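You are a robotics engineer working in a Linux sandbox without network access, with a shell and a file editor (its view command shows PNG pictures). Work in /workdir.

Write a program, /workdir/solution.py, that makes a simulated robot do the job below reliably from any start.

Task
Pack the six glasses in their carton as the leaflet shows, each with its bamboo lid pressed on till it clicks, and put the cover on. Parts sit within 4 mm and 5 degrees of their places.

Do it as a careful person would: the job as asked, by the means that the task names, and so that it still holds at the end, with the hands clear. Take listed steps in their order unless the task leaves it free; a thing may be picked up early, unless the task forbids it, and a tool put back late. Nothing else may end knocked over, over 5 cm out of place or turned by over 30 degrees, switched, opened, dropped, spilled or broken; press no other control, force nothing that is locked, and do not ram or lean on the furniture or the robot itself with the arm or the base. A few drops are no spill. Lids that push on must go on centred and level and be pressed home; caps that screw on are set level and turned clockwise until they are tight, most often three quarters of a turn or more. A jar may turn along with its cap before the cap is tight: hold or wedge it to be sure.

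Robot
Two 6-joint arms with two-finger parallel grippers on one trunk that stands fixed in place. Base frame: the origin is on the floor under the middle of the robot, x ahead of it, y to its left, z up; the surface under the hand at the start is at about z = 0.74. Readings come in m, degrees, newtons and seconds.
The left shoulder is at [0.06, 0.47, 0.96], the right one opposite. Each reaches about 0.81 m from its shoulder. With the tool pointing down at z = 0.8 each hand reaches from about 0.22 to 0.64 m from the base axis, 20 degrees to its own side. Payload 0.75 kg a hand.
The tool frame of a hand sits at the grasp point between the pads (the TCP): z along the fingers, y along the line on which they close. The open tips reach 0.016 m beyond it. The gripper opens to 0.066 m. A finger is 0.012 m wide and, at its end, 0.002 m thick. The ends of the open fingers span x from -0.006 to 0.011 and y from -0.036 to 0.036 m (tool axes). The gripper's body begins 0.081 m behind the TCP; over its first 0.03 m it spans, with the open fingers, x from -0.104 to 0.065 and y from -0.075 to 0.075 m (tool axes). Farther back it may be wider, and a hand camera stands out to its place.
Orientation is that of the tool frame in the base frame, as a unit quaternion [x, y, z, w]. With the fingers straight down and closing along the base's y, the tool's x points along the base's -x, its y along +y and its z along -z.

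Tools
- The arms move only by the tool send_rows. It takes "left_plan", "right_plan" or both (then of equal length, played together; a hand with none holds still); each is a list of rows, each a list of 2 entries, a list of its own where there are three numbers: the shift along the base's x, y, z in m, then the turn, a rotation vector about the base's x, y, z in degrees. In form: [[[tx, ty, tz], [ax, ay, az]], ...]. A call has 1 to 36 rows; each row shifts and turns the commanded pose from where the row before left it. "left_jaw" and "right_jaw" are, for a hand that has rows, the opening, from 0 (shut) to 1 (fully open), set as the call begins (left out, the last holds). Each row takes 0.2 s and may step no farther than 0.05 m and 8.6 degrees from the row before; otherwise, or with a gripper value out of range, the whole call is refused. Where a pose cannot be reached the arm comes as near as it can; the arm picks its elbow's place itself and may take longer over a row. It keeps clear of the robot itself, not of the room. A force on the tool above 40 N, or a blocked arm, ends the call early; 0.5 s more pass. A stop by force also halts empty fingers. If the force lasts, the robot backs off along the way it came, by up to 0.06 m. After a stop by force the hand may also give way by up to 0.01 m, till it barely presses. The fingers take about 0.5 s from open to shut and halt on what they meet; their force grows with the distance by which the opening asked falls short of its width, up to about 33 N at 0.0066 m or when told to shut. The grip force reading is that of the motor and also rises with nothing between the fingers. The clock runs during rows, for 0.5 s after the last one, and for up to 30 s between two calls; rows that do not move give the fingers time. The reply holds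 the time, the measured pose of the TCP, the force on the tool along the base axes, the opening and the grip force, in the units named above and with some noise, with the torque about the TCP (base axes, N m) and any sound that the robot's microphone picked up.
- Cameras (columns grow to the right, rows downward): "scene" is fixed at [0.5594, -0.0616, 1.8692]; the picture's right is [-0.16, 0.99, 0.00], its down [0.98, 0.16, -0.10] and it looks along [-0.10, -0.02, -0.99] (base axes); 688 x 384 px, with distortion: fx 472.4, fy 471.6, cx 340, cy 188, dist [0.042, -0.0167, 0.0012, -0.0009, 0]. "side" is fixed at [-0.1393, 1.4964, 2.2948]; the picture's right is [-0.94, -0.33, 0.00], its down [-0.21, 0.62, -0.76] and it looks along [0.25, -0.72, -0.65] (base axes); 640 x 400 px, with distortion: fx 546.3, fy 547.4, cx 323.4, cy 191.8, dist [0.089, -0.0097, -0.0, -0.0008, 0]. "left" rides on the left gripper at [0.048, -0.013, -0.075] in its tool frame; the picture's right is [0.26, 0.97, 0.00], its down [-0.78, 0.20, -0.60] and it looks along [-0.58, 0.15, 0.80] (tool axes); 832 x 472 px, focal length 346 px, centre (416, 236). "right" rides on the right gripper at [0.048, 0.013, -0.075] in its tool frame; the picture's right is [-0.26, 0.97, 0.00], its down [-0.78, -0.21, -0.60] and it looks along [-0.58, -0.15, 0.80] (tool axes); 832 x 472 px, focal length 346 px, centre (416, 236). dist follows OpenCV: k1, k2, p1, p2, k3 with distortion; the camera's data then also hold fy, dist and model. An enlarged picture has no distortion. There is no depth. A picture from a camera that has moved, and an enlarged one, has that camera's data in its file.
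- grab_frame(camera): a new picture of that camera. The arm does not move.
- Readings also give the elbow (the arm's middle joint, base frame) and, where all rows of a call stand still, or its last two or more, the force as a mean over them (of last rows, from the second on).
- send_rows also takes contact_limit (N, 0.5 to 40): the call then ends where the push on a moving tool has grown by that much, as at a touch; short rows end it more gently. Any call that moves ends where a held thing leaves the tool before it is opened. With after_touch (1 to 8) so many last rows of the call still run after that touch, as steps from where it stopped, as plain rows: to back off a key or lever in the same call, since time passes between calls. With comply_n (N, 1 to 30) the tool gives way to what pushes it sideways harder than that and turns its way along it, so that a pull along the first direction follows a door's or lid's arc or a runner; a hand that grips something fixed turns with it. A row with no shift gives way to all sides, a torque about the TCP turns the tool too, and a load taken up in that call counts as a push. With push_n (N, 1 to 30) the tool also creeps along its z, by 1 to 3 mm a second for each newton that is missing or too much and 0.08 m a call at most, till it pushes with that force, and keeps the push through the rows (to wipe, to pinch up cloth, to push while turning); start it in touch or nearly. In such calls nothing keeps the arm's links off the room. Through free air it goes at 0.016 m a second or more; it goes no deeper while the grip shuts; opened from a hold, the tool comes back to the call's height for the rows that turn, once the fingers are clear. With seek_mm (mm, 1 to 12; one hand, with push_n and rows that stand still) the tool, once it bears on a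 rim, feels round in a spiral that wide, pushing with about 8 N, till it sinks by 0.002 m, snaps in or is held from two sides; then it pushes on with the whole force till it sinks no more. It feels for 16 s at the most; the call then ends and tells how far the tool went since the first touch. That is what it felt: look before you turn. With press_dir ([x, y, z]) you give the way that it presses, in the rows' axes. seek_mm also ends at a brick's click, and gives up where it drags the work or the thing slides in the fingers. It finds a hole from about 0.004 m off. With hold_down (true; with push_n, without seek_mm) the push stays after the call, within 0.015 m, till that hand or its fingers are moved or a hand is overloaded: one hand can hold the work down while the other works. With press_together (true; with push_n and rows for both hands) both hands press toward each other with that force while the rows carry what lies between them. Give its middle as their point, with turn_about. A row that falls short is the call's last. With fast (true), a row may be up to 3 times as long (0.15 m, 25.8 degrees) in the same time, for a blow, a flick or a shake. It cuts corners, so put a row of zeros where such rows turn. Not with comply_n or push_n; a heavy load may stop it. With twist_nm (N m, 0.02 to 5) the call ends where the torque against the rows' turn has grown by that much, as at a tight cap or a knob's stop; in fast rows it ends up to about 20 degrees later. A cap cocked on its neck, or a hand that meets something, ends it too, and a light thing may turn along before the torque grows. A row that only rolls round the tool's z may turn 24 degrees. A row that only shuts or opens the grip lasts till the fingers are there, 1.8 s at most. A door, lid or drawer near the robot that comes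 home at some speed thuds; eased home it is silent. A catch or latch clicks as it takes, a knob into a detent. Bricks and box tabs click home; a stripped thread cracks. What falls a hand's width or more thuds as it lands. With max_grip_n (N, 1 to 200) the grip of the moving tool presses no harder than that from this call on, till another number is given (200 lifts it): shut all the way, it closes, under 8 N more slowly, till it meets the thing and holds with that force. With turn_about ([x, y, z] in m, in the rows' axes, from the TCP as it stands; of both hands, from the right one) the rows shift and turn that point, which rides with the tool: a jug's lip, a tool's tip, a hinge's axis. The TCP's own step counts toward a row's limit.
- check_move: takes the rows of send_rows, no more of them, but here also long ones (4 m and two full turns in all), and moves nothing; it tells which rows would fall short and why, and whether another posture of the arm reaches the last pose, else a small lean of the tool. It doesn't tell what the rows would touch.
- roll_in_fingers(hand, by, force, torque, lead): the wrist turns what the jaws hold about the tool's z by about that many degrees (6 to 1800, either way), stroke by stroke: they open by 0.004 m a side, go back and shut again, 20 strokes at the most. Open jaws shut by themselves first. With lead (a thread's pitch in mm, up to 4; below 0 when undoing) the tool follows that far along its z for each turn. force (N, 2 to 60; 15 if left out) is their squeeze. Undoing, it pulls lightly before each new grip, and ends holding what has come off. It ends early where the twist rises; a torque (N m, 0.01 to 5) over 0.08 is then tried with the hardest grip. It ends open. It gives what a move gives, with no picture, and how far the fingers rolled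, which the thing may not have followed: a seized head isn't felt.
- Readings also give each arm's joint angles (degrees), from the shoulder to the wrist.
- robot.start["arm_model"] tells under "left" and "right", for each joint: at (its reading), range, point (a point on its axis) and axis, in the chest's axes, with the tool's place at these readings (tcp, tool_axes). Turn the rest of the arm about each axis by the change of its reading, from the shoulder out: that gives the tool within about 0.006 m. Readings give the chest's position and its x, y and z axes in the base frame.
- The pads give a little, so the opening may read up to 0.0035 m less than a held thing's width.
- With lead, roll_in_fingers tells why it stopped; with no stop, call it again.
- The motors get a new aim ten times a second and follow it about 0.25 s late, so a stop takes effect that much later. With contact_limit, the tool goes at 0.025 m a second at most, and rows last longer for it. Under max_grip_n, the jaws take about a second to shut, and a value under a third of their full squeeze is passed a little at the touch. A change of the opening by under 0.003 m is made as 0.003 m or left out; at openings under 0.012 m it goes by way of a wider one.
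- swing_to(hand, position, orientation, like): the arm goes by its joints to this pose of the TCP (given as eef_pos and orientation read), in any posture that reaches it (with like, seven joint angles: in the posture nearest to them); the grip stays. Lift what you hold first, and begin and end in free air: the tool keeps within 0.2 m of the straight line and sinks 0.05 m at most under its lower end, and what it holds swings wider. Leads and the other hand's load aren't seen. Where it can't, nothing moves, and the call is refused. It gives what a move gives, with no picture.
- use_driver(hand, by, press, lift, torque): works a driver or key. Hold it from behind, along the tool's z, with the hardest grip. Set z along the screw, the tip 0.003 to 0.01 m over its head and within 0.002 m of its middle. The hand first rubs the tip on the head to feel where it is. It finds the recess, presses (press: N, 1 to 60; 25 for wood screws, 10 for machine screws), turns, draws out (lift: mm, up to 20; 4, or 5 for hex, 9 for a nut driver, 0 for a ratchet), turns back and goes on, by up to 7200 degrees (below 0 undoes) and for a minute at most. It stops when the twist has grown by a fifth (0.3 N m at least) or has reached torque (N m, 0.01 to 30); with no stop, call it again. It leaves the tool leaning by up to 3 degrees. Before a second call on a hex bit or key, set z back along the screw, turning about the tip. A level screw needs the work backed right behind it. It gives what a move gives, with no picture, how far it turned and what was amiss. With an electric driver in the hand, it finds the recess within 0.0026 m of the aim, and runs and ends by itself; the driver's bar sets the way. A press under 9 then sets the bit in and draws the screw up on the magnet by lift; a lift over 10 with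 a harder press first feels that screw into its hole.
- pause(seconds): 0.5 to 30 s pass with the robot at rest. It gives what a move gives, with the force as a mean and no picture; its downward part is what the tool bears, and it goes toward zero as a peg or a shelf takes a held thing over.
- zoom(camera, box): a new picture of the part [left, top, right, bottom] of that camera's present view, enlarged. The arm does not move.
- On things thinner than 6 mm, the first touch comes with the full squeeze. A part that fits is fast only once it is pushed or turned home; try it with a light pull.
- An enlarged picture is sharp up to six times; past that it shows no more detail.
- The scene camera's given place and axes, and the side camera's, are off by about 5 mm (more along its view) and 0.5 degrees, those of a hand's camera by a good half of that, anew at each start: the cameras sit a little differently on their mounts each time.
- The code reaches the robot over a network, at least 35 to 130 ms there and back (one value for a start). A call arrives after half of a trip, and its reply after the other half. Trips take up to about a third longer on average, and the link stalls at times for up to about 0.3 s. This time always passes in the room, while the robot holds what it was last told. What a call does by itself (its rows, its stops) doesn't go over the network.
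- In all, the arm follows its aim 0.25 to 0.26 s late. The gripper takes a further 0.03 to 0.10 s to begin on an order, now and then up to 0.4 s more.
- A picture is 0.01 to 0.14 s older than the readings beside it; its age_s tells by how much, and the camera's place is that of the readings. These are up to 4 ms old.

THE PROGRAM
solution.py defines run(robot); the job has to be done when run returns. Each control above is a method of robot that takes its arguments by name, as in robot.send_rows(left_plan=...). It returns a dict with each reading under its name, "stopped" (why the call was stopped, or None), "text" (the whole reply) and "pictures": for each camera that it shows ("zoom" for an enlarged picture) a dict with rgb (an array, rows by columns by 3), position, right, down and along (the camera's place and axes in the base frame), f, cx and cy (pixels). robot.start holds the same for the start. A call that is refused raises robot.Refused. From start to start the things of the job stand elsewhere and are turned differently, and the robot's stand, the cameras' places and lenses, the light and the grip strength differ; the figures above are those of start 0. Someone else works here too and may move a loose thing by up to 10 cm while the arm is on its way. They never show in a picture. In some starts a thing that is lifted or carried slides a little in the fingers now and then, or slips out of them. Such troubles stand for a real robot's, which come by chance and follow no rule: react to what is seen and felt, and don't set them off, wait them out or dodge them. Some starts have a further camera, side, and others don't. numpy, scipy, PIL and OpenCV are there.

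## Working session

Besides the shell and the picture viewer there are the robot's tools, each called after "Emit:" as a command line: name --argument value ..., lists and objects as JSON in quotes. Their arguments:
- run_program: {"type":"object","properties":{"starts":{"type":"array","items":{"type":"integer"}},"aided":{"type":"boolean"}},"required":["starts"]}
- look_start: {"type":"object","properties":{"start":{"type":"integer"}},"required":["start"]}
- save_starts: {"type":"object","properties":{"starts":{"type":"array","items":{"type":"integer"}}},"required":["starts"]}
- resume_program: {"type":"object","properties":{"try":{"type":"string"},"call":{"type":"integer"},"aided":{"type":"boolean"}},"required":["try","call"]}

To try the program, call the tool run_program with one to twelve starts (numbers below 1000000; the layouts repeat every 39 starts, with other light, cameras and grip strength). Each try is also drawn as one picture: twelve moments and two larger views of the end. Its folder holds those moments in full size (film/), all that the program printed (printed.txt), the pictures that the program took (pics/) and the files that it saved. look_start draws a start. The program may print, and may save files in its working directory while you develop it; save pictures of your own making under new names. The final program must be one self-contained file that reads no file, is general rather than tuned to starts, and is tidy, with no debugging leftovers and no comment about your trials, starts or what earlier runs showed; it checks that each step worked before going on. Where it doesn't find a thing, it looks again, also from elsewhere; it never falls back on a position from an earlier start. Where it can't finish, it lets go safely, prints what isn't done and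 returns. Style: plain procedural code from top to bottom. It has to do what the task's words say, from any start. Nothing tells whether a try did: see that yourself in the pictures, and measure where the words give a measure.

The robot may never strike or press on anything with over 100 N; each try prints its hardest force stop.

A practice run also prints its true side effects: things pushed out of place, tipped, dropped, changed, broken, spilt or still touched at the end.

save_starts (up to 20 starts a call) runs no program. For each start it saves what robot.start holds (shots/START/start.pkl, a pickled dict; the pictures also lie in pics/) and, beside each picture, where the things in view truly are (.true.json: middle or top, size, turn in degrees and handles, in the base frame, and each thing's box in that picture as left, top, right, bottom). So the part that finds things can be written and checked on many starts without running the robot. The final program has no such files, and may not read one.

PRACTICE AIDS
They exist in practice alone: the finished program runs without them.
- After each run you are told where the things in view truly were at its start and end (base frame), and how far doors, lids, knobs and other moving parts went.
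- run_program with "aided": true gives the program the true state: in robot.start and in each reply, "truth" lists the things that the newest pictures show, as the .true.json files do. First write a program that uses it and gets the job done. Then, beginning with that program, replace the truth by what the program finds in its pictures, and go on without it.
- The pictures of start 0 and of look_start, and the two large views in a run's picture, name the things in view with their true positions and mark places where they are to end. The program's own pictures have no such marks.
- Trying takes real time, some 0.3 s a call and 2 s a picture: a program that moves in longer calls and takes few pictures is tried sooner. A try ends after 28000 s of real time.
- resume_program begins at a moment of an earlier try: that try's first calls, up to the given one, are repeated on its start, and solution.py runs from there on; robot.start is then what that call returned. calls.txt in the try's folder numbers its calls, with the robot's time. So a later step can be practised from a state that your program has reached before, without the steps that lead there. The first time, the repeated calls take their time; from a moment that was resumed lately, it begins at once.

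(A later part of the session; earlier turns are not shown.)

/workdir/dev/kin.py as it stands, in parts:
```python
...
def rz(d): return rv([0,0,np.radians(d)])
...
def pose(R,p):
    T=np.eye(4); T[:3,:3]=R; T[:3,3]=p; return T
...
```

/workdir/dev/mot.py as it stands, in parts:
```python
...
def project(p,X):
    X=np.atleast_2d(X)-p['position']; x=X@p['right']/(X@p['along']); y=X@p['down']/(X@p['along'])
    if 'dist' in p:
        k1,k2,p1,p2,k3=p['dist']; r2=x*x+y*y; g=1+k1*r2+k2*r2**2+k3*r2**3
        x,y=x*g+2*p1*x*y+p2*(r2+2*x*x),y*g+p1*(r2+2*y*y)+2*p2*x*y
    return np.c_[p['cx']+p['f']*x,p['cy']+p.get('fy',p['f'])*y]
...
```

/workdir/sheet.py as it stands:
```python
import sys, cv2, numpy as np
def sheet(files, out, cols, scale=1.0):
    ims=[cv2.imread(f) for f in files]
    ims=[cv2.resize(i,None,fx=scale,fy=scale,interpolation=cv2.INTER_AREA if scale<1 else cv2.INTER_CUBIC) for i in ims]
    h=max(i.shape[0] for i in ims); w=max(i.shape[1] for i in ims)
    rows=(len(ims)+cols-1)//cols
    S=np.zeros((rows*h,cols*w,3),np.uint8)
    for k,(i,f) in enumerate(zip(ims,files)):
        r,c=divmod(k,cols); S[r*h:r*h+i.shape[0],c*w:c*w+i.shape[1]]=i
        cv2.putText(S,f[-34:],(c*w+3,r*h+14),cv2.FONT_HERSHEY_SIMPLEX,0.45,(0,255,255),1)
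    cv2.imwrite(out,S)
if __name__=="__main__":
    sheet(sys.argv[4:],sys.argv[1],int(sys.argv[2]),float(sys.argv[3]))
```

Emit:
run_program --starts '[0,1,9,20]' --aided true

```text
start 0: the program ran to its end; ended at 43 s after 42 calls; force stops 0; side effects: none; picture: runs/006_start0/film.png
truly, at the start (base frame, m): six-cell carton middle [0.476, -0.124, 0.779], turned -177.0 degrees; small can glass middle [0.461, 0.271, 0.801], turned 90.0 degrees; small can glass middle [0.462, 0.176, 0.801], turned 130.0 degrees; small can glass middle [0.462, 0.081, 0.801], turned 170.0 degrees; small can glass middle [0.547, 0.271, 0.801], turned -150.0 degrees; small can glass middle [0.721, 0.109, 0.796], turned -178.0 degrees; small can glass middle [0.548, 0.081, 0.801], turned -70.0 degrees; long divider middle [0.385, -0.435, 0.785], turned -90.0 degrees; short divider middle [0.347, -0.435, 0.785], turned -90.0 degrees; short divider middle [0.309, -0.435, 0.785], turned -90.0 degrees; straw box middle [0.51, -0.582, 0.795], turned 0.0 degrees; brush tube middle [0.35, -0.575, 0.801], turned 90.0 degrees; carton cover middle [0.51, -0.43, 0.796], turned -90.0 degrees; small bamboo lid middle [0.375, 0.27, 0.753], turned 90.0 degrees; small bamboo lid middle [0.376, 0.175, 0.753], turned 145.0 degrees; small bamboo lid middle [0.376, 0.08, 0.753], turned -160.0 degrees
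truly, at the end (base frame, m): six-cell carton middle [0.476, -0.124, 0.779], turned -177.0 degrees; small can glass middle [0.461, 0.271, 0.801], turned 90.0 degrees; small can glass middle [0.462, 0.176, 0.801], turned 130.0 degrees; small can glass middle [0.462, 0.081, 0.801], turned 170.0 degrees; small can glass middle [0.547, 0.271, 0.801], turned -150.0 degrees; small can glass middle [0.721, 0.109, 0.796], turned -178.0 degrees; small can glass middle [0.548, 0.081, 0.801], turned -70.0 degrees; long divider middle [0.385, -0.435, 0.785], turned -90.0 degrees; short divider middle [0.347, -0.435, 0.785], turned -90.0 degrees; short divider middle [0.309, -0.435, 0.785], turned -90.0 degrees; straw box middle [0.51, -0.582, 0.795], turned 0.0 degrees; brush tube middle [0.35, -0.575, 0.801], turned 90.0 degrees; carton cover middle [0.51, -0.43, 0.796], turned -90.0 degrees; small bamboo lid middle [0.375, 0.27, 0.753], turned 90.0 degrees; small bamboo lid middle [0.376, 0.175, 0.753], turned 145.0 degrees; small bamboo lid middle [0.376, 0.08, 0.753], turned -160.0 degrees
 left t 6.7 p [0.2195, 0.716, 1.0843] err mm [-0.5 -4.   4.3] [-1.95  0.11  0.11] F [-1.3, -2.6, -1.9] w 0.066 0.1 None 
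 right t 11.5 p [0.2173, -0.7172, 1.0798] err mm [-2.7  2.8 -0.2] [ 1.49 -0.11  0.  ] F [-0.6, 1.5, -1.9] w 0.066 0.0 None 
0 0.13 right t 17.0 p [0.342, -0.1293, 0.9291] err mm [-4.  -5.3 -0.9] [-0.34  0.23  0.11] F [-1.5, -2.6, 0.2] w 0.0 25.4 None 
0 0.04 right t 18.4 p [0.436, -0.1264, 0.9467] err mm [ 0.  -2.4 -3.3] [-0.31  0.04 -0.41] F [-3.8, -4.3, -0.1] w 0.0 25.6 None 
40 0.13 right t 20.6 p [0.3754, -0.2085, 0.9235] err mm [-1.  -0.9 -6.5] [-0.32  1.22 -0.38] F [3.2, 2.8, 0.3] w 0.0 25.1 None 
40 0.04 right t 22.0 p [0.445, -0.1511, 0.9474] err mm [-0.4 -1.4 -2.6] [ 0.21  0.55 -0.05] F [-3.4, -3.0, -0.8] w 0.0 25.5 None 
90 0.13 right t 24.5 p [0.4739, -0.2542, 0.9195] err mm [ -2.1  -0.2 -10.5] [-0.49  2.43 -0.16] F [4.4, 2.3, -1.6] w 0.0 25.2 None 
90 0.04 right t 25.9 p [0.4732, -0.1626, 0.9469] err mm [-2.8  1.4 -3.1] [0.21 1.46 0.32] F [-5.5, -4.7, -0.9] w 0.0 25.1 None 
130 0.13 right t 28.2 p [0.5577, -0.2252, 0.9273] err mm [-1.9 -1.6 -2.7] [-0.67  1.83 -0.05] F [-3.6, -1.3, -0.6] w 0.0 25.6 None 
130 0.04 right t 29.6 p [0.4982, -0.1518, 0.9344] err mm [ -3.5   2.8 -15.6] [-0.98  3.07  0.09] F [4.7, 4.5, -0.9] w 0.0 24.9 None 
-40 0.13 right t 35.8 p [0.3752, -0.0417, 0.9145] err mm [ -1.2  -1.3 -15.5] [-1.9   0.81  0.38] F [3.9, 6.7, -0.4] w 0.0 25.3 None 
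-40 0.04 right t 37.2 p [0.444, -0.1021, 0.947] err mm [-1.4 -3.8 -3. ] [-1.1  -0.21 -0.57] F [-5.0, -4.8, -1.7] w 0.0 25.8 None 
skip -90 0.13
-90 0.04 right t 39.4 p [0.4753, -0.0852, 0.9329] err mm [ -0.7  -1.2 -17.1] [-2.18  1.24 -0.03] F [5.5, 4.4, 0.5] w 0.0 26.0 None

start 1: the program ran to its end; ended at 44 s after 42 calls; force stops 0; side effects: none; picture: runs/006_start1/film.png
truly, at the start (base frame, m): six-cell carton middle [0.415, -0.065, 0.779], turned 27.0 degrees; small can glass middle [0.483, 0.32, 0.801], turned 90.0 degrees; small can glass middle [0.483, 0.225, 0.801], turned 130.0 degrees; small can glass middle [0.479, 0.108, 0.801], turned -98.0 degrees; small can glass middle [0.569, 0.32, 0.801], turned -150.0 degrees; small can glass middle [0.569, 0.225, 0.801], turned -110.0 degrees; small can glass middle [0.569, 0.13, 0.801], turned -70.0 degrees; long divider middle [0.385, -0.335, 0.785], turned -90.0 degrees; short divider middle [0.347, -0.335, 0.785], turned -90.0 degrees; short divider middle [0.309, -0.335, 0.785], turned -90.0 degrees; straw box middle [0.51, -0.482, 0.795], turned 0.0 degrees; brush tube middle [0.35, -0.475, 0.801], turned 90.0 degrees; carton cover middle [0.51, -0.33, 0.796], turned -90.0 degrees; small bamboo lid middle [0.397, 0.32, 0.753], turned 90.0 degrees; small bamboo lid middle [0.397, 0.225, 0.753], turned 145.0 degrees; small bamboo lid middle [0.402, 0.11, 0.753], turned 11.0 degrees
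truly, at the end (base frame, m): six-cell carton middle [0.415, -0.065, 0.779], turned 27.0 degrees; small can glass middle [0.483, 0.32, 0.801], turned 90.0 degrees; small can glass middle [0.483, 0.225, 0.801], turned 130.0 degrees; small can glass middle [0.479, 0.108, 0.801], turned -98.0 degrees; small can glass middle [0.569, 0.32, 0.801], turned -150.0 degrees; small can glass middle [0.569, 0.225, 0.801], turned -110.0 degrees; small can glass middle [0.569, 0.13, 0.801], turned -70.0 degrees; long divider middle [0.385, -0.335, 0.785], turned -90.0 degrees; short divider middle [0.347, -0.335, 0.785], turned -90.0 degrees; short divider middle [0.309, -0.335, 0.785], turned -90.0 degrees; straw box middle [0.51, -0.482, 0.795], turned 0.0 degrees; brush tube middle [0.35, -0.475, 0.801], turned 90.0 degrees; carton cover middle [0.51, -0.33, 0.796], turned -90.0 degrees; small bamboo lid middle [0.397, 0.32, 0.753], turned 90.0 degrees; small bamboo lid middle [0.397, 0.225, 0.753], turned 145.0 degrees; small bamboo lid middle [0.402, 0.11, 0.753], turned 11.0 degrees
 left t 6.2 p [0.2189, 0.7162, 1.0828] err mm [-1.1 -3.8  2.8] [-1.83  0.    0.  ] F [-2.2, -2.5, -1.6] w 0.0659 0.1 None 
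 right t 11.9 p [0.219, -0.7158, 1.0819] err mm [-1.   4.2  1.9] [ 1.95  0.11 -0.23] F [-1.8, 1.9, -1.3] w 0.0659 0.0 None 
0 0.13 right t 17.8 p [0.2838, -0.0694, 0.9297] err mm [-1.2 -4.4 -0.3] [ 0.23  0.   -0.23] F [-1.3, -3.1, -0.5] w 0.0 25.5 None 
0 0.04 right t 19.2 p [0.3722, -0.0681, 0.9492] err mm [-2.8 -3.1 -0.8] [ 0.03 -0.42 -0.47] F [-4.4, -5.3, 0.5] w 0.0 25.8 None 
40 0.13 right t 21.5 p [0.314, -0.1501, 0.9254] err mm [-1.4 -1.5 -4.6] [-0.55  1.51 -0.38] F [2.0, 2.9, -0.7] w 0.0 25.5 None 
40 0.04 right t 22.9 p [0.383, -0.0919, 0.9499] err mm [-1.4 -1.2 -0.1] [0.04 0.74 0.1 ] F [-4.6, -4.4, -2.2] w 0.0 25.9 None 
90 0.13 right t 25.3 p [0.4136, -0.1944, 0.9226] err mm [-1.4  0.6 -7.4] [-1.13  2.27  0.  ] F [5.1, 2.9, 0.3] w 0.0 25.7 None 
90 0.04 right t 26.7 p [0.4134, -0.1052, 0.9499] err mm [-1.6 -0.2 -0.1] [ 0.29  1.64 -0.04] F [-4.2, -4.5, -1.1] w 0.0 25.9 None 
130 0.13 right t 28.9 p [0.4962, -0.1669, 0.9183] err mm [ -2.4  -2.3 -11.7] [-1.66  2.67 -0.31] F [3.8, 1.9, 0.2] w 0.0 26.2 None 
130 0.04 right t 30.6 p [0.4383, -0.0977, 0.9485] err mm [-2.4 -2.1 -1.5] [-0.91  1.75 -0.14] F [-4.0, -4.1, -0.5] w 0.0 25.8 None 
-40 0.13 right t 36.8 p [0.3149, 0.0168, 0.9147] err mm [ -0.5  -1.8 -15.3] [-1.73  0.26 -0.24] F [4.2, 7.5, 0.1] w 0.0 25.5 None 
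-40 0.04 right t 38.2 p [0.3835, -0.043, 0.9362] err mm [ -0.9  -3.7 -13.8] [-1.81  0.19 -0.58] F [-0.9, -0.6, -1.5] w 0.0 26.1 None 
skip -90 0.13
-90 0.04 right t 40.5 p [0.4139, -0.0272, 0.9349] err mm [ -1.1  -2.2 -15.1] [-2.51  0.8  -0.35] F [2.5, 2.3, -0.7] w 0.0 25.8 None

start 9: the program ran to its end; ended at 45 s after 42 calls; force stops 0; side effects: none; picture: runs/006_start9/film.png
truly, at the start (base frame, m): six-cell carton middle [0.417, -0.073, 0.779], turned -79.0 degrees; small can glass middle [0.479, 0.322, 0.801], turned 89.0 degrees; small can glass middle [0.478, 0.227, 0.801], turned 129.0 degrees; small can glass middle [0.593, 0.028, 0.796], turned -100.0 degrees; small can glass middle [0.565, 0.321, 0.801], turned -151.0 degrees; small can glass middle [0.709, 0.216, 0.796], turned -134.0 degrees; small can glass middle [0.565, 0.197, 0.801], turned -19.0 degrees; long divider middle [0.385, -0.335, 0.785], turned -90.0 degrees; short divider middle [0.347, -0.335, 0.785], turned -90.0 degrees; short divider middle [0.309, -0.335, 0.785], turned -90.0 degrees; straw box middle [0.51, -0.482, 0.795], turned 0.0 degrees; brush tube middle [0.35, -0.475, 0.801], turned 90.0 degrees; carton cover middle [0.51, -0.33, 0.796], turned -90.0 degrees; small bamboo lid middle [0.393, 0.323, 0.753], turned 89.0 degrees; small bamboo lid middle [0.392, 0.228, 0.753], turned 144.0 degrees; small bamboo lid middle [0.469, 0.107, 0.753], turned 8.0 degrees
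truly, at the end (base frame, m): six-cell carton middle [0.417, -0.073, 0.779], turned -79.0 degrees; small can glass middle [0.479, 0.322, 0.801], turned 89.0 degrees; small can glass middle [0.478, 0.227, 0.801], turned 129.0 degrees; small can glass middle [0.593, 0.028, 0.796], turned -100.0 degrees; small can glass middle [0.565, 0.321, 0.801], turned -151.0 degrees; small can glass middle [0.709, 0.216, 0.796], turned -134.0 degrees; small can glass middle [0.565, 0.197, 0.801], turned -19.0 degrees; long divider middle [0.385, -0.335, 0.785], turned -90.0 degrees; short divider middle [0.347, -0.335, 0.785], turned -90.0 degrees; short divider middle [0.309, -0.335, 0.785], turned -90.0 degrees; straw box middle [0.51, -0.482, 0.795], turned 0.0 degrees; brush tube middle [0.35, -0.475, 0.801], turned 90.0 degrees; carton cover middle [0.51, -0.33, 0.796], turned -90.0 degrees; small bamboo lid middle [0.393, 0.323, 0.753], turned 89.0 degrees; small bamboo lid middle [0.392, 0.228, 0.753], turned 144.0 degrees; small bamboo lid middle [0.469, 0.107, 0.753], turned 8.0 degrees
 left t 5.8 p [0.2198, 0.7152, 1.0842] err mm [-0.2 -4.8  4.2] [-1.6  -0.11  0.  ] F [-1.1, -2.1, -1.1] w 0.066 0.1 None 
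 right t 11.4 p [0.2176, -0.7162, 1.0829] err mm [-2.4  3.8  2.9] [ 1.83 -0.11 -0.11] F [-1.2, 1.8, -2.2] w 0.066 0.1 None 
0 0.13 right t 17.9 p [0.2837, -0.0742, 0.9294] err mm [-3.3 -1.2 -0.6] [0.   0.   0.11] F [-1.7, -3.5, -0.6] w 0.0 21.2 None 
0 0.04 right t 19.4 p [0.3768, -0.0738, 0.949] err mm [-0.2 -0.8 -1. ] [ 0.15 -0.42 -0.49] F [-4.7, -4.1, -1.1] w 0.0 20.7 None 
40 0.13 right t 21.7 p [0.3178, -0.1599, 0.9245] err mm [ 0.4 -3.3 -5.5] [-0.29  1.48 -0.74] F [3.5, 4.1, -1.0] w 0.0 21.3 None 
40 0.04 right t 23.2 p [0.3839, -0.101, 0.9485] err mm [-2.5 -2.3 -1.5] [ 0.26  0.68 -0.19] F [-4.5, -4.6, -0.9] w 0.0 20.9 None 
90 0.13 right t 25.7 p [0.4146, -0.2019, 0.9234] err mm [-2.4  1.1 -6.6] [-0.81  2.43  0.  ] F [4.7, 3.6, -0.1] w 0.0 20.8 None 
90 0.04 right t 27.2 p [0.4138, -0.1123, 0.9473] err mm [-3.2  0.7 -2.7] [ 0.13  1.77 -0.23] F [-5.0, -4.8, -1.6] w 0.0 21.6 None 
130 0.13 right t 29.5 p [0.4965, -0.175, 0.9206] err mm [-4.1 -2.4 -9.4] [-1.46  2.83 -0.21] F [-1.0, -1.7, -0.9] w 0.0 21.1 None 
130 0.04 right t 31.0 p [0.4382, -0.1028, 0.9503] err mm [-4.5  0.8  0.3] [-0.35  2.13 -0.08] F [-4.0, -4.9, 0.0] w 0.0 21.0 None 
-40 0.13 right t 37.3 p [0.3166, 0.008, 0.9135] err mm [ -0.8  -2.6 -16.5] [-1.69  0.37  0.23] F [4.2, 7.3, -0.6] w 0.0 21.5 None 
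-40 0.04 right t 38.8 p [0.3881, -0.0501, 0.9353] err mm [  1.7  -2.8 -14.7] [-1.6   0.49 -0.72] F [0.8, 1.0, -1.0] w 0.0 20.9 None 
skip -90 0.13
-90 0.04 right t 41.1 p [0.4168, -0.0347, 0.9358] err mm [ -0.2  -1.7 -14.2] [-2.26  1.   -0.07] F [5.4, 5.3, -0.4] w 0.0 21.6 None

start 20: the program ran to its end; ended at 46 s after 42 calls; force stops 0; side effects: none; picture: runs/006_start20/film.png
truly, at the start (base frame, m): six-cell carton middle [0.392, -0.068, 0.779], turned 84.0 degrees; small can glass middle [0.483, 0.32, 0.801], turned 90.0 degrees; small can glass middle [0.483, 0.225, 0.801], turned 130.0 degrees; small can glass middle [0.483, 0.13, 0.801], turned 170.0 degrees; small can glass middle [0.569, 0.32, 0.801], turned -150.0 degrees; small can glass middle [0.569, 0.225, 0.801], turned -110.0 degrees; small can glass middle [0.709, 0.217, 0.796], turned -104.0 degrees; long divider middle [0.385, -0.335, 0.785], turned -90.0 degrees; short divider middle [0.347, -0.335, 0.785], turned -90.0 degrees; short divider middle [0.309, -0.335, 0.785], turned -90.0 degrees; straw box middle [0.51, -0.482, 0.795], turned 0.0 degrees; brush tube middle [0.35, -0.475, 0.801], turned 90.0 degrees; carton cover middle [0.51, -0.33, 0.796], turned -90.0 degrees; small bamboo lid middle [0.397, 0.32, 0.753], turned 90.0 degrees; small bamboo lid middle [0.397, 0.225, 0.753], turned 145.0 degrees; small bamboo lid middle [0.397, 0.13, 0.753], turned -160.0 degrees
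truly, at the end (base frame, m): six-cell carton middle [0.392, -0.068, 0.779], turned 84.0 degrees; small can glass middle [0.483, 0.32, 0.801], turned 90.0 degrees; small can glass middle [0.483, 0.225, 0.801], turned 130.0 degrees; small can glass middle [0.483, 0.13, 0.801], turned 170.0 degrees; small can glass middle [0.569, 0.32, 0.801], turned -150.0 degrees; small can glass middle [0.569, 0.225, 0.801], turned -110.0 degrees; small can glass middle [0.709, 0.217, 0.796], turned -104.0 degrees; long divider middle [0.385, -0.335, 0.785], turned -90.0 degrees; short divider middle [0.347, -0.335, 0.785], turned -90.0 degrees; short divider middle [0.309, -0.335, 0.785], turned -90.0 degrees; straw box middle [0.51, -0.482, 0.795], turned 0.0 degrees; brush tube middle [0.35, -0.475, 0.801], turned 90.0 degrees; carton cover middle [0.51, -0.33, 0.796], turned -90.0 degrees; small bamboo lid middle [0.397, 0.32, 0.753], turned 90.0 degrees; small bamboo lid middle [0.397, 0.225, 0.753], turned 145.0 degrees; small bamboo lid middle [0.397, 0.13, 0.753], turned -160.0 degrees
 left t 6.0 p [0.2181, 0.7167, 1.0829] err mm [-1.9 -3.3  2.9] [-1.83  0.23  0.  ] F [-0.9, -2.0, -1.5] w 0.066 0.0 None 
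 right t 11.5 p [0.2188, -0.7163, 1.0832] err mm [-1.2  3.7  3.2] [ 1.72 -0.23 -0.23] F [-1.6, 3.0, -2.3] w 0.066 0.1 None 
0 0.13 right t 18.3 p [0.2609, -0.071, 0.9315] err mm [-1.1 -3.   1.5] [-0.11  0.    0.11] F [-2.4, -3.3, -0.9] w 0.0 25.7 None 
0 0.04 right t 19.8 p [0.3507, -0.0709, 0.9506] err mm [-1.3 -2.9  0.6] [-0.33 -0.3  -0.52] F [-3.8, -3.8, -1.6] w 0.0 25.4 None 
40 0.13 right t 22.2 p [0.2913, -0.1528, 0.9253] err mm [-1.1 -1.2 -4.7] [-0.28  1.12 -0.38] F [2.3, 2.9, -0.5] w 0.0 26.0 None 
40 0.04 right t 23.7 p [0.3592, -0.0951, 0.95] err mm [-2.2 -1.4  0. ] [ 0.21  0.16 -0.16] F [-3.8, -4.5, -0.8] w 0.0 25.6 None 
90 0.13 right t 26.3 p [0.3894, -0.198, 0.9239] err mm [-2.6  0.  -6.1] [-0.81  2.11 -0.16] F [3.7, 2.7, -1.0] w 0.0 25.3 None 
90 0.04 right t 27.8 p [0.3887, -0.1091, 0.9491] err mm [-3.3 -1.1 -0.9] [ 0.13  1.48 -0.01] F [-4.3, -4.2, -1.0] w 0.0 26.0 None 
130 0.13 right t 30.3 p [0.4726, -0.1689, 0.9198] err mm [ -3.   -1.3 -10.2] [-1.61  2.52 -0.31] F [2.7, 1.7, -0.5] w 0.0 25.6 None 
130 0.04 right t 31.9 p [0.414, -0.0987, 0.9487] err mm [-3.7 -0.1 -1.3] [-0.58  1.82 -0.37] F [-4.2, -4.1, -1.1] w 0.0 25.7 None 
-40 0.13 right t 38.2 p [0.2917, 0.0136, 0.916] err mm [ -0.7  -2.  -14. ] [-1.91  0.45  0.12] F [2.7, 7.0, -1.1] w 0.0 25.4 None 
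-40 0.04 right t 39.7 p [0.3622, -0.0434, 0.9368] err mm [  0.8  -1.1 -13.2] [-1.58  0.1  -0.51] F [3.7, 4.4, 0.0] w 0.0 25.5 None 
skip -90 0.13
-90 0.04 right t 42.1 p [0.3912, -0.0294, 0.9355] err mm [ -0.8  -1.4 -14.5] [-2.5   1.08 -0.06] F [5.1, 4.3, -0.6] w 0.0 25.4 None
```

```bash
cd /workdir; ls -d runs/*; d=$(ls -d runs/*start0 | tail -1); cat $d/printed.txt; ls $d/pics; python3 sheet.py v/a.png 3 1 $(ls $d/pics/*.png | grep -v 000_ | head -12)
```

```text
runs/003_start6
runs/004_start6
runs/005_start0
runs/006_start0
runs/006_start1
runs/006_start20
runs/006_start9
 left t 6.7 p [0.2195, 0.716, 1.0843] err mm [-0.5 -4.   4.3] [-1.95  0.11  0.11] F [-1.3, -2.6, -1.9] w 0.066 0.1 None 
 right t 11.5 p [0.2173, -0.7172, 1.0798] err mm [-2.7  2.8 -0.2] [ 1.49 -0.11  0.  ] F [-0.6, 1.5, -1.9] w 0.066 0.0 None 
0 0.13 right t 17.0 p [0.342, -0.1293, 0.9291] err mm [-4.  -5.3 -0.9] [-0.34  0.23  0.11] F [-1.5, -2.6, 0.2] w 0.0 25.4 None 
0 0.04 right t 18.4 p [0.436, -0.1264, 0.9467] err mm [ 0.  -2.4 -3.3] [-0.31  0.04 -0.41] F [-3.8, -4.3, -0.1] w 0.0 25.6 None 
40 0.13 right t 20.6 p [0.3754, -0.2085, 0.9235] err mm [-1.  -0.9 -6.5] [-0.32  1.22 -0.38] F [3.2, 2.8, 0.3] w 0.0 25.1 None 
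40 0.04 right t 22.0 p [0.445, -0.1511, 0.9474] err mm [-0.4 -1.4 -2.6] [ 0.21  0.55 -0.05] F [-3.4, -3.0, -0.8] w 0.0 25.5 None 
90 0.13 right t 24.5 p [0.4739, -0.2542, 0.9195] err mm [ -2.1  -0.2 -10.5] [-0.49  2.43 -0.16] F [4.4, 2.3, -1.6] w 0.0 25.2 None 
90 0.04 right t 25.9 p [0.4732, -0.1626, 0.9469] err mm [-2.8  1.4 -3.1] [0.21 1.46 0.32] F [-5.5, -4.7, -0.9] w 0.0 25.1 None 
130 0.13 right t 28.2 p [0.5577, -0.2252, 0.9273] err mm [-1.9 -1.6 -2.7] [-0.67  1.83 -0.05] F [-3.6, -1.3, -0.6] w 0.0 25.6 None 
130 0.04 right t 29.6 p [0.4982, -0.1518, 0.9344] err mm [ -3.5   2.8 -15.6] [-0.98  3.07  0.09] F [4.7, 4.5, -0.9] w 0.0 24.9 None 
-40 0.13 right t 35.8 p [0.3752, -0.0417, 0.9145] err mm [ -1.2  -1.3 -15.5] [-1.9   0.81  0.38] F [3.9, 6.7, -0.4] w 0.0 25.3 None 
-40 0.04 right t 37.2 p [0.444, -0.1021, 0.947] err mm [-1.4 -3.8 -3. ] [-1.1  -0.21 -0.57] F [-5.0, -4.8, -1.7] w 0.0 25.8 None 
skip -90 0.13
-90 0.04 right t 39.4 p [0.4753, -0.0852, 0.9329] err mm [ -0.7  -1.2 -17.1] [-2.18  1.24 -0.03] F [5.5, 4.4, 0.5] w 0.0 26.0 None 
000_left.json
000_left.png
000_right.json
000_right.png
000_scene.json
000_scene.png
000_side.json
000_side.png
008_scene.json
008_scene.png
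009_zoom.json
009_zoom.png
010_zoom.json
010_zoom.png
011_zoom.json
011_zoom.png
012_zoom.json
012_zoom.png
013_zoom.json
013_zoom.png
014_zoom.json
014_zoom.png
015_zoom.json
015_zoom.png
016_zoom.json
016_zoom.png
017_zoom.json
017_zoom.png
018_zoom.json
018_zoom.png
019_zoom.json
019_zoom.png
023_right.json
023_right.png
025_right.json
025_right.png
027_right.json
027_right.png
030_right.json
030_right.png
032_right.json
032_right.png
034_right.json
034_right.png
037_right.json
037_right.png
039_right.json
039_right.png
042_right.json
042_right.png
044_right.json
044_right.png
046_right.json
046_right.png
```

View /workdir/v/a.png

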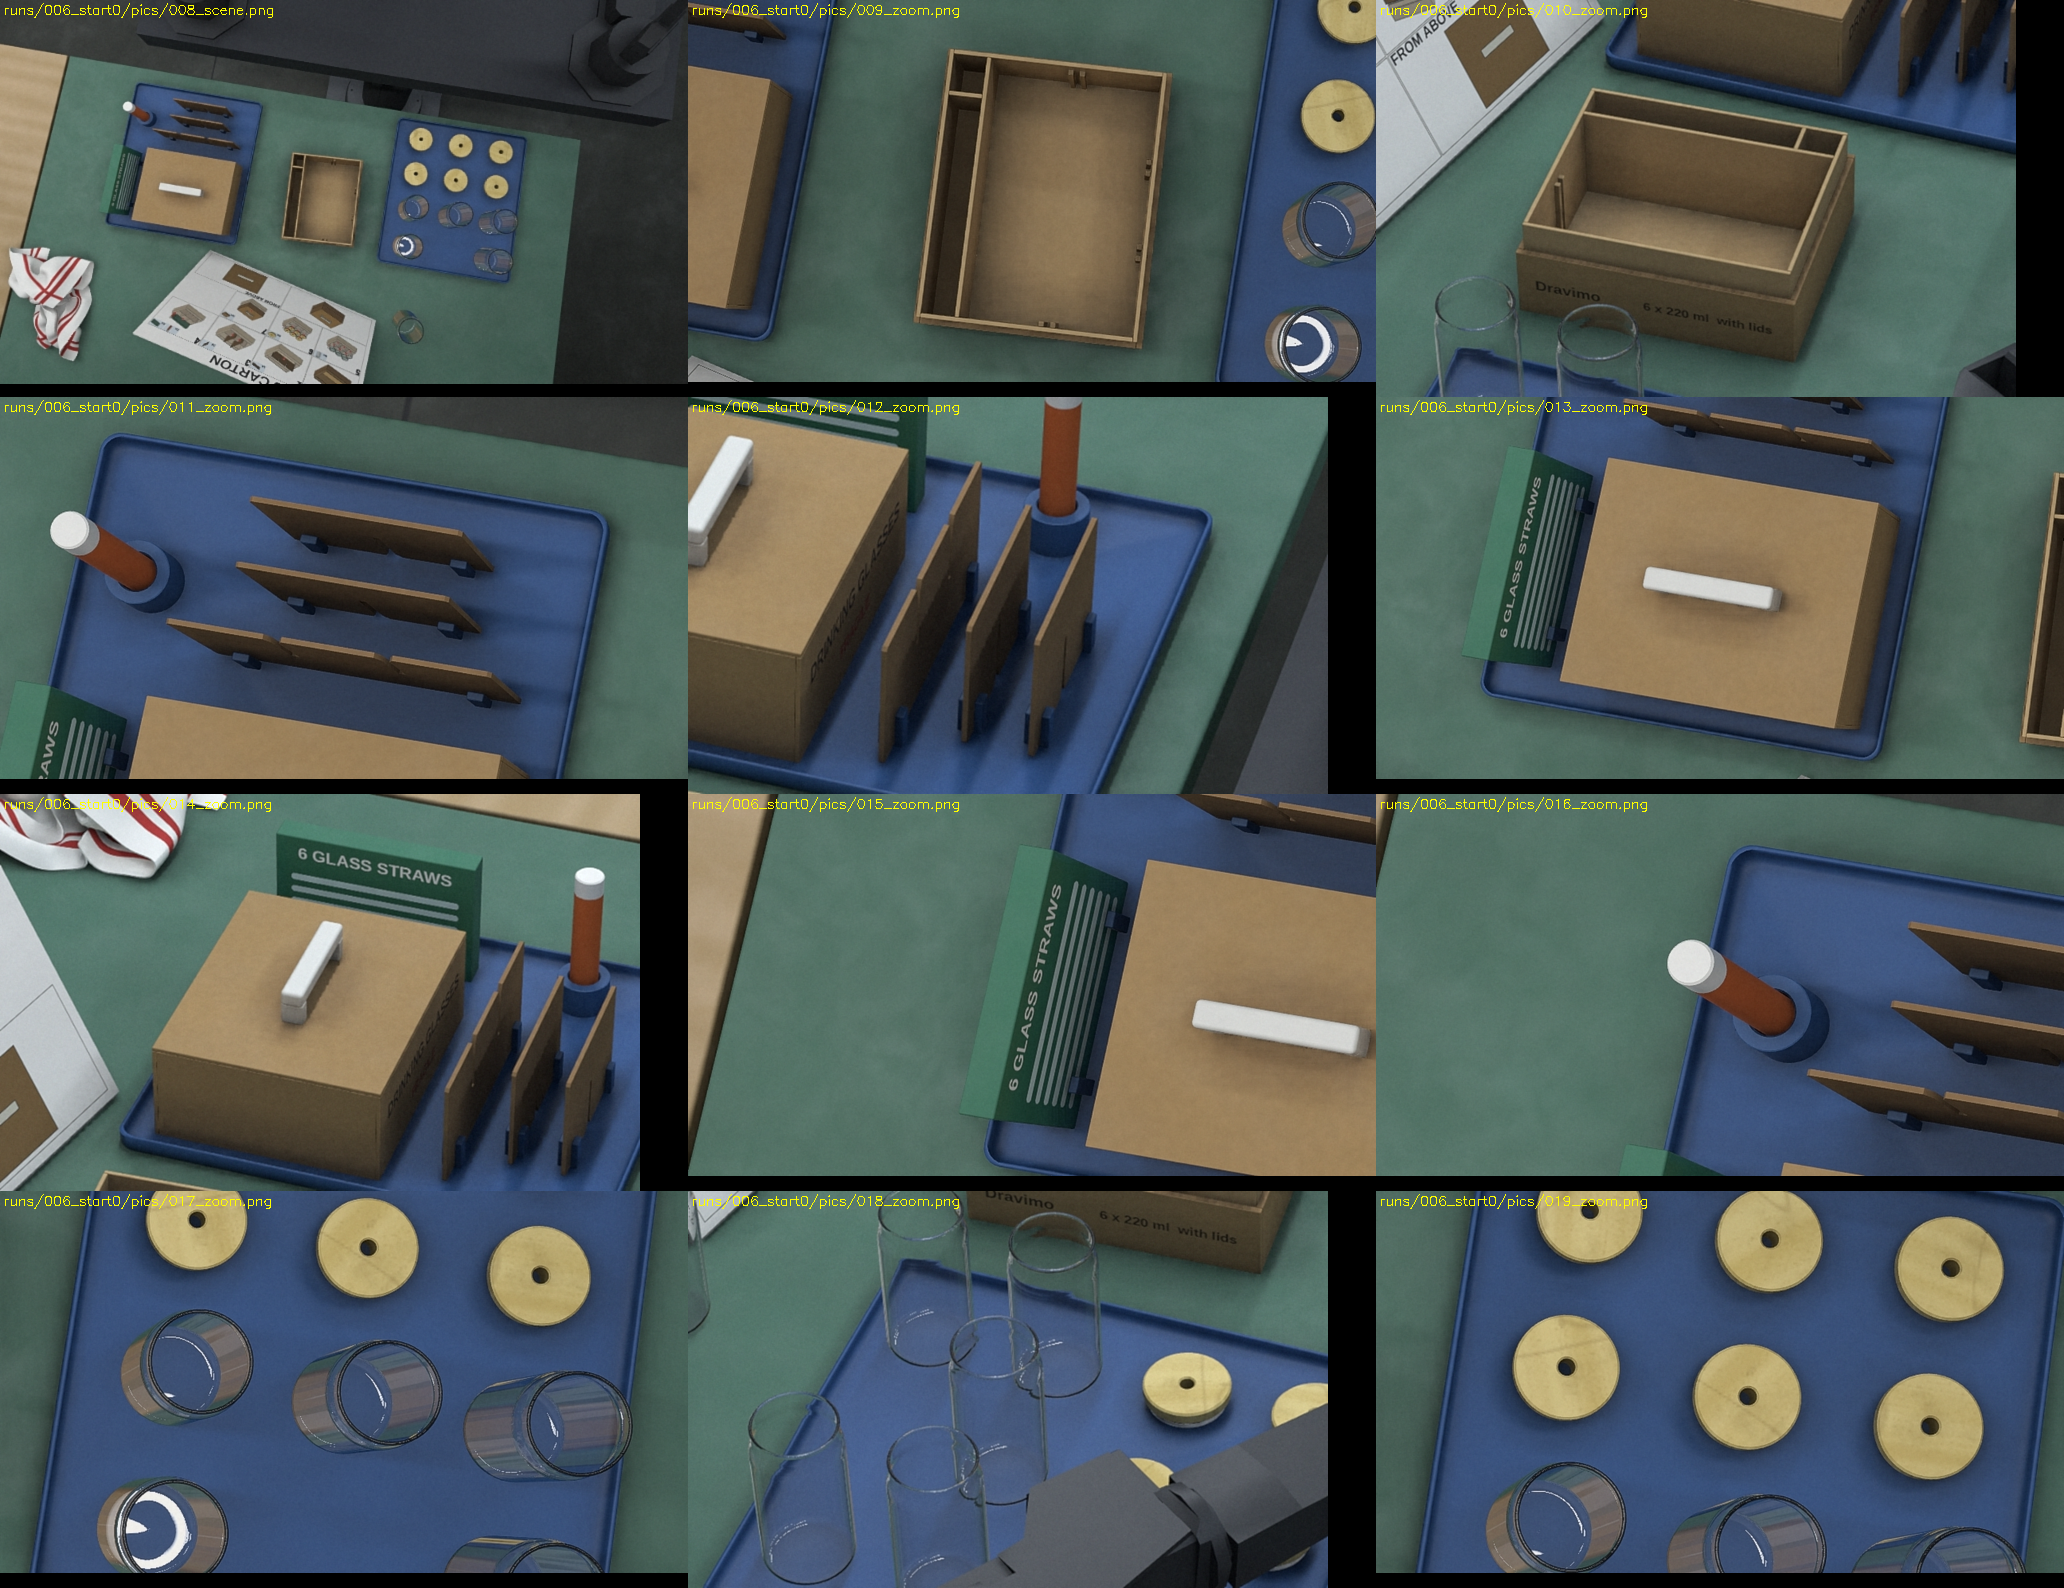

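```bash
cd /workdir; d=runs/006_start0; python3 sheet.py v/a.png 2 1 $(ls $d/pics/*right.png | grep -v 000_ | sed -n '1p;2p;3p;5p;7p;11p')
```

```text
(no output)
```

View /workdir/v/a.png

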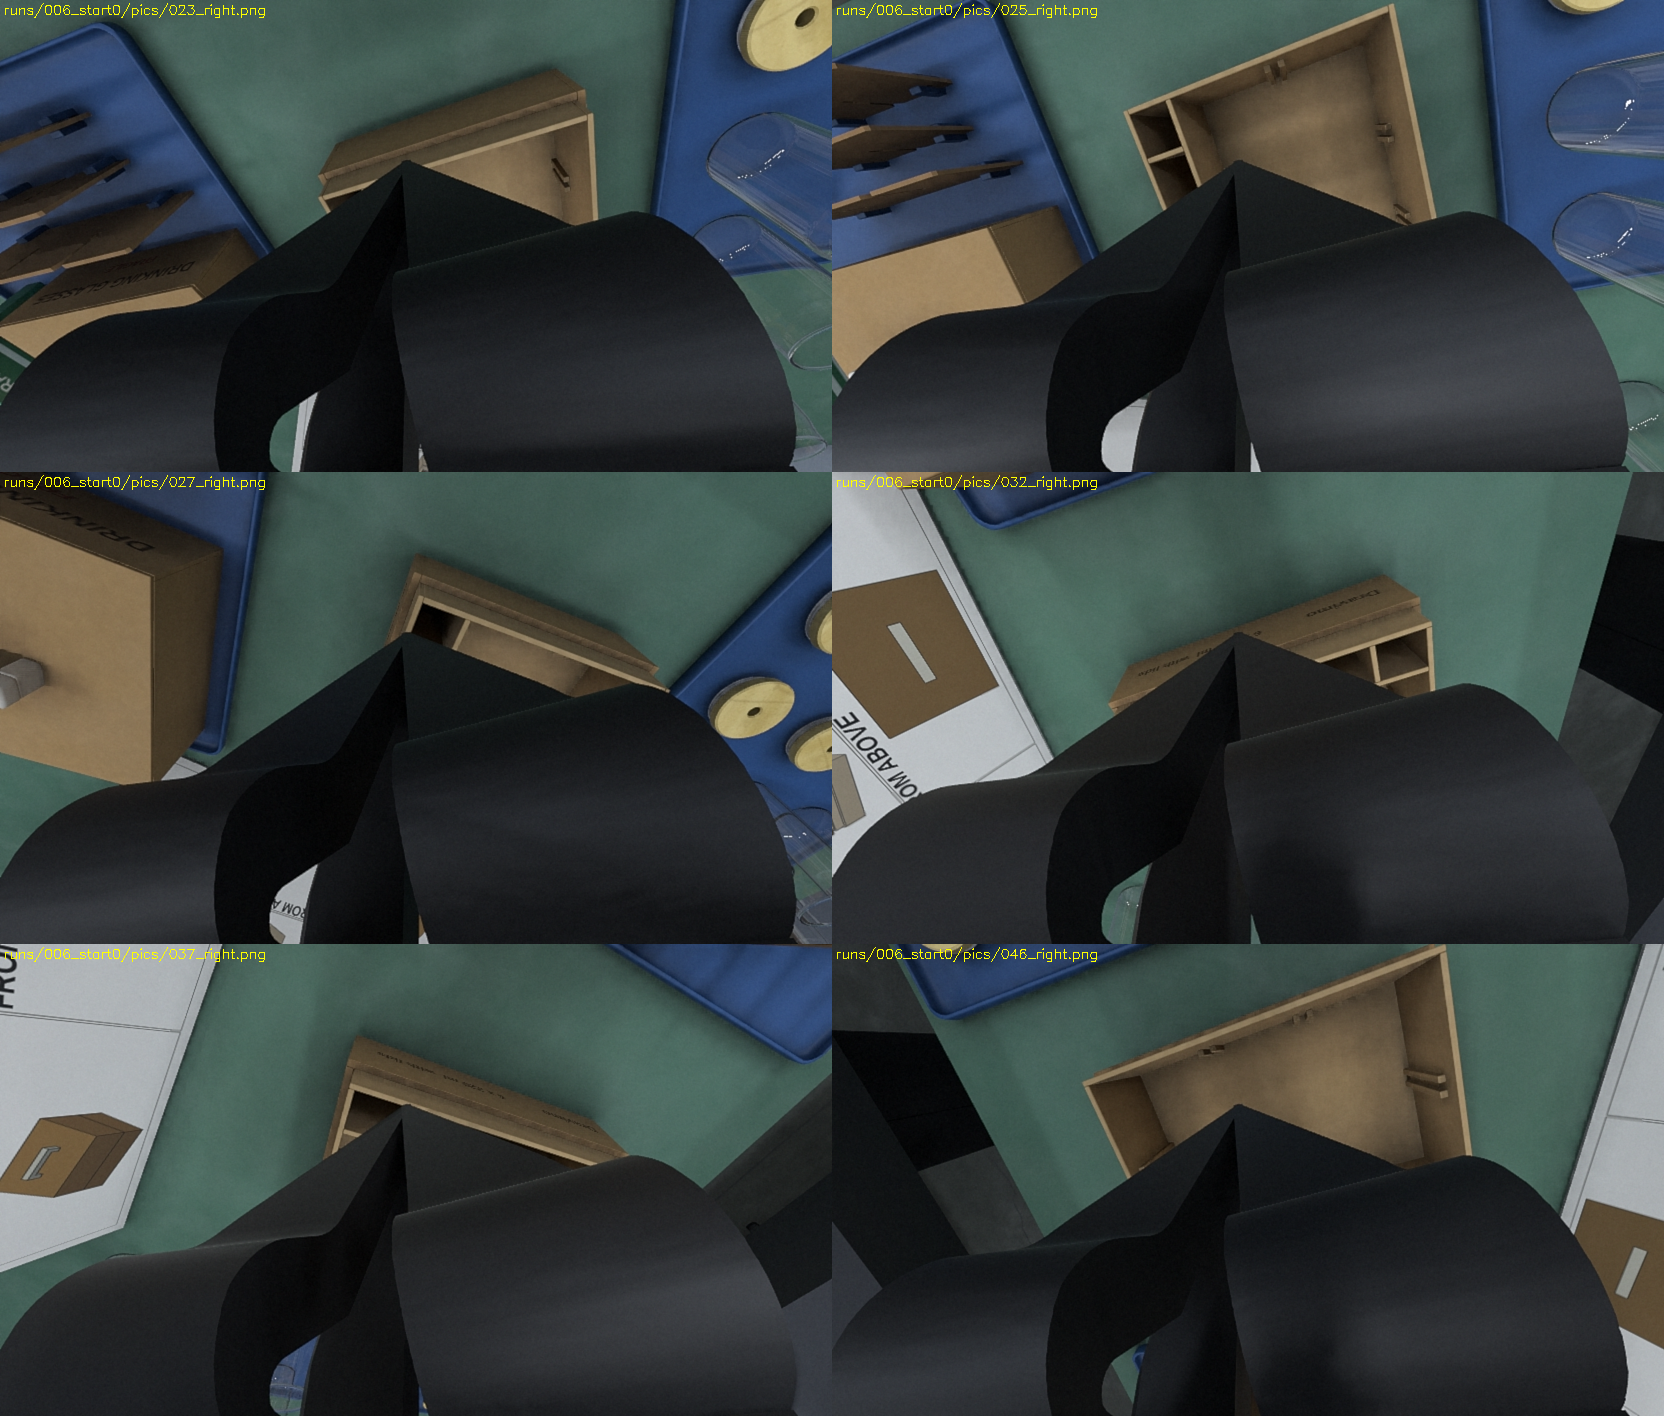

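```bash
cd /workdir; cat > dev/util.py <<'EOF'
import sys; sys.path.insert(0,'/workdir/dev')
from kin import *
import cv2, glob, json
np.set_printoptions(precision=4,suppress=True,linewidth=170)
def project(p,X):
    X=np.atleast_2d(X)-p['position']; x=X@p['right']/(X@p['along']); y=X@p['down']/(X@p['along'])
    if 'dist' in p:
        k1,k2,p1,p2,k3=p['dist']; r2=x*x+y*y; g=1+k1*r2+k2*r2**2+k3*r2**3
        x,y=x*g+2*p1*x*y+p2*(r2+2*x*x),y*g+p1*(r2+2*y*y)+2*p2*x*y
    return np.c_[p['cx']+p['f']*x,p['cy']+p.get('fy',p['f'])*y]
def load(d):
    return pickle.load(open(d+'/log.pkl','rb'))
def rectify(p,T,hx,hy,res):
    xs=np.arange(-hx,hx,res)+res/2; ys=np.arange(hy,-hy,-res)-res/2
    X,Y=np.meshgrid(xs,ys); P=np.c_[X.ravel(),Y.ravel(),0*X.ravel()]@T[:3,:3].T+T[:3,3]
    u=project(p,P).astype(np.float32).reshape(*X.shape,2)-0.5
    return cv2.remap(p['rgb'][:,:,::-1].copy(),u[...,0],u[...,1],cv2.INTER_CUBIC)
def grid(im,hx,hy,res,step=0.01):
    for x in np.arange(-round(hx/step),round(hx/step)+1)*step:
        c=int((x+hx)/res); cv2.line(im,(c,0),(c,10),(0,255,255),1); cv2.putText(im,'%d'%round(x*1e3),(c-10,22),0,0.35,(0,255,255),1)
    for y in np.arange(-round(hy/step),round(hy/step)+1)*step:
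        c=int((hy-y)/res); cv2.line(im,(0,c),(10,c),(0,255,255),1); cv2.putText(im,'%d'%round(y*1e3),(12,c+4),0,0.35,(0,255,255),1)
    return im
EOF
cat > t1.py <<'EOF'
from dev.util import *
ims=[]
for s in [0,9]:
    st,L=load(f'runs/006_start{s}')
    c=st['truth'][0]
    p=[e[3] for e in L if e[0]=='pic' and e[1]=='carton' and e[2]=='scene'][0]
    T=pose(rz(c['yaw']),[*c['centre'][:2],0.818])
    ims.append(grid(rectify(p,T,0.125,0.1,0.00025),0.125,0.1,0.00025))
cv2.imwrite('v/a.png',np.hstack(ims))
EOF
python3 t1.py
```

```text
(no output)
```

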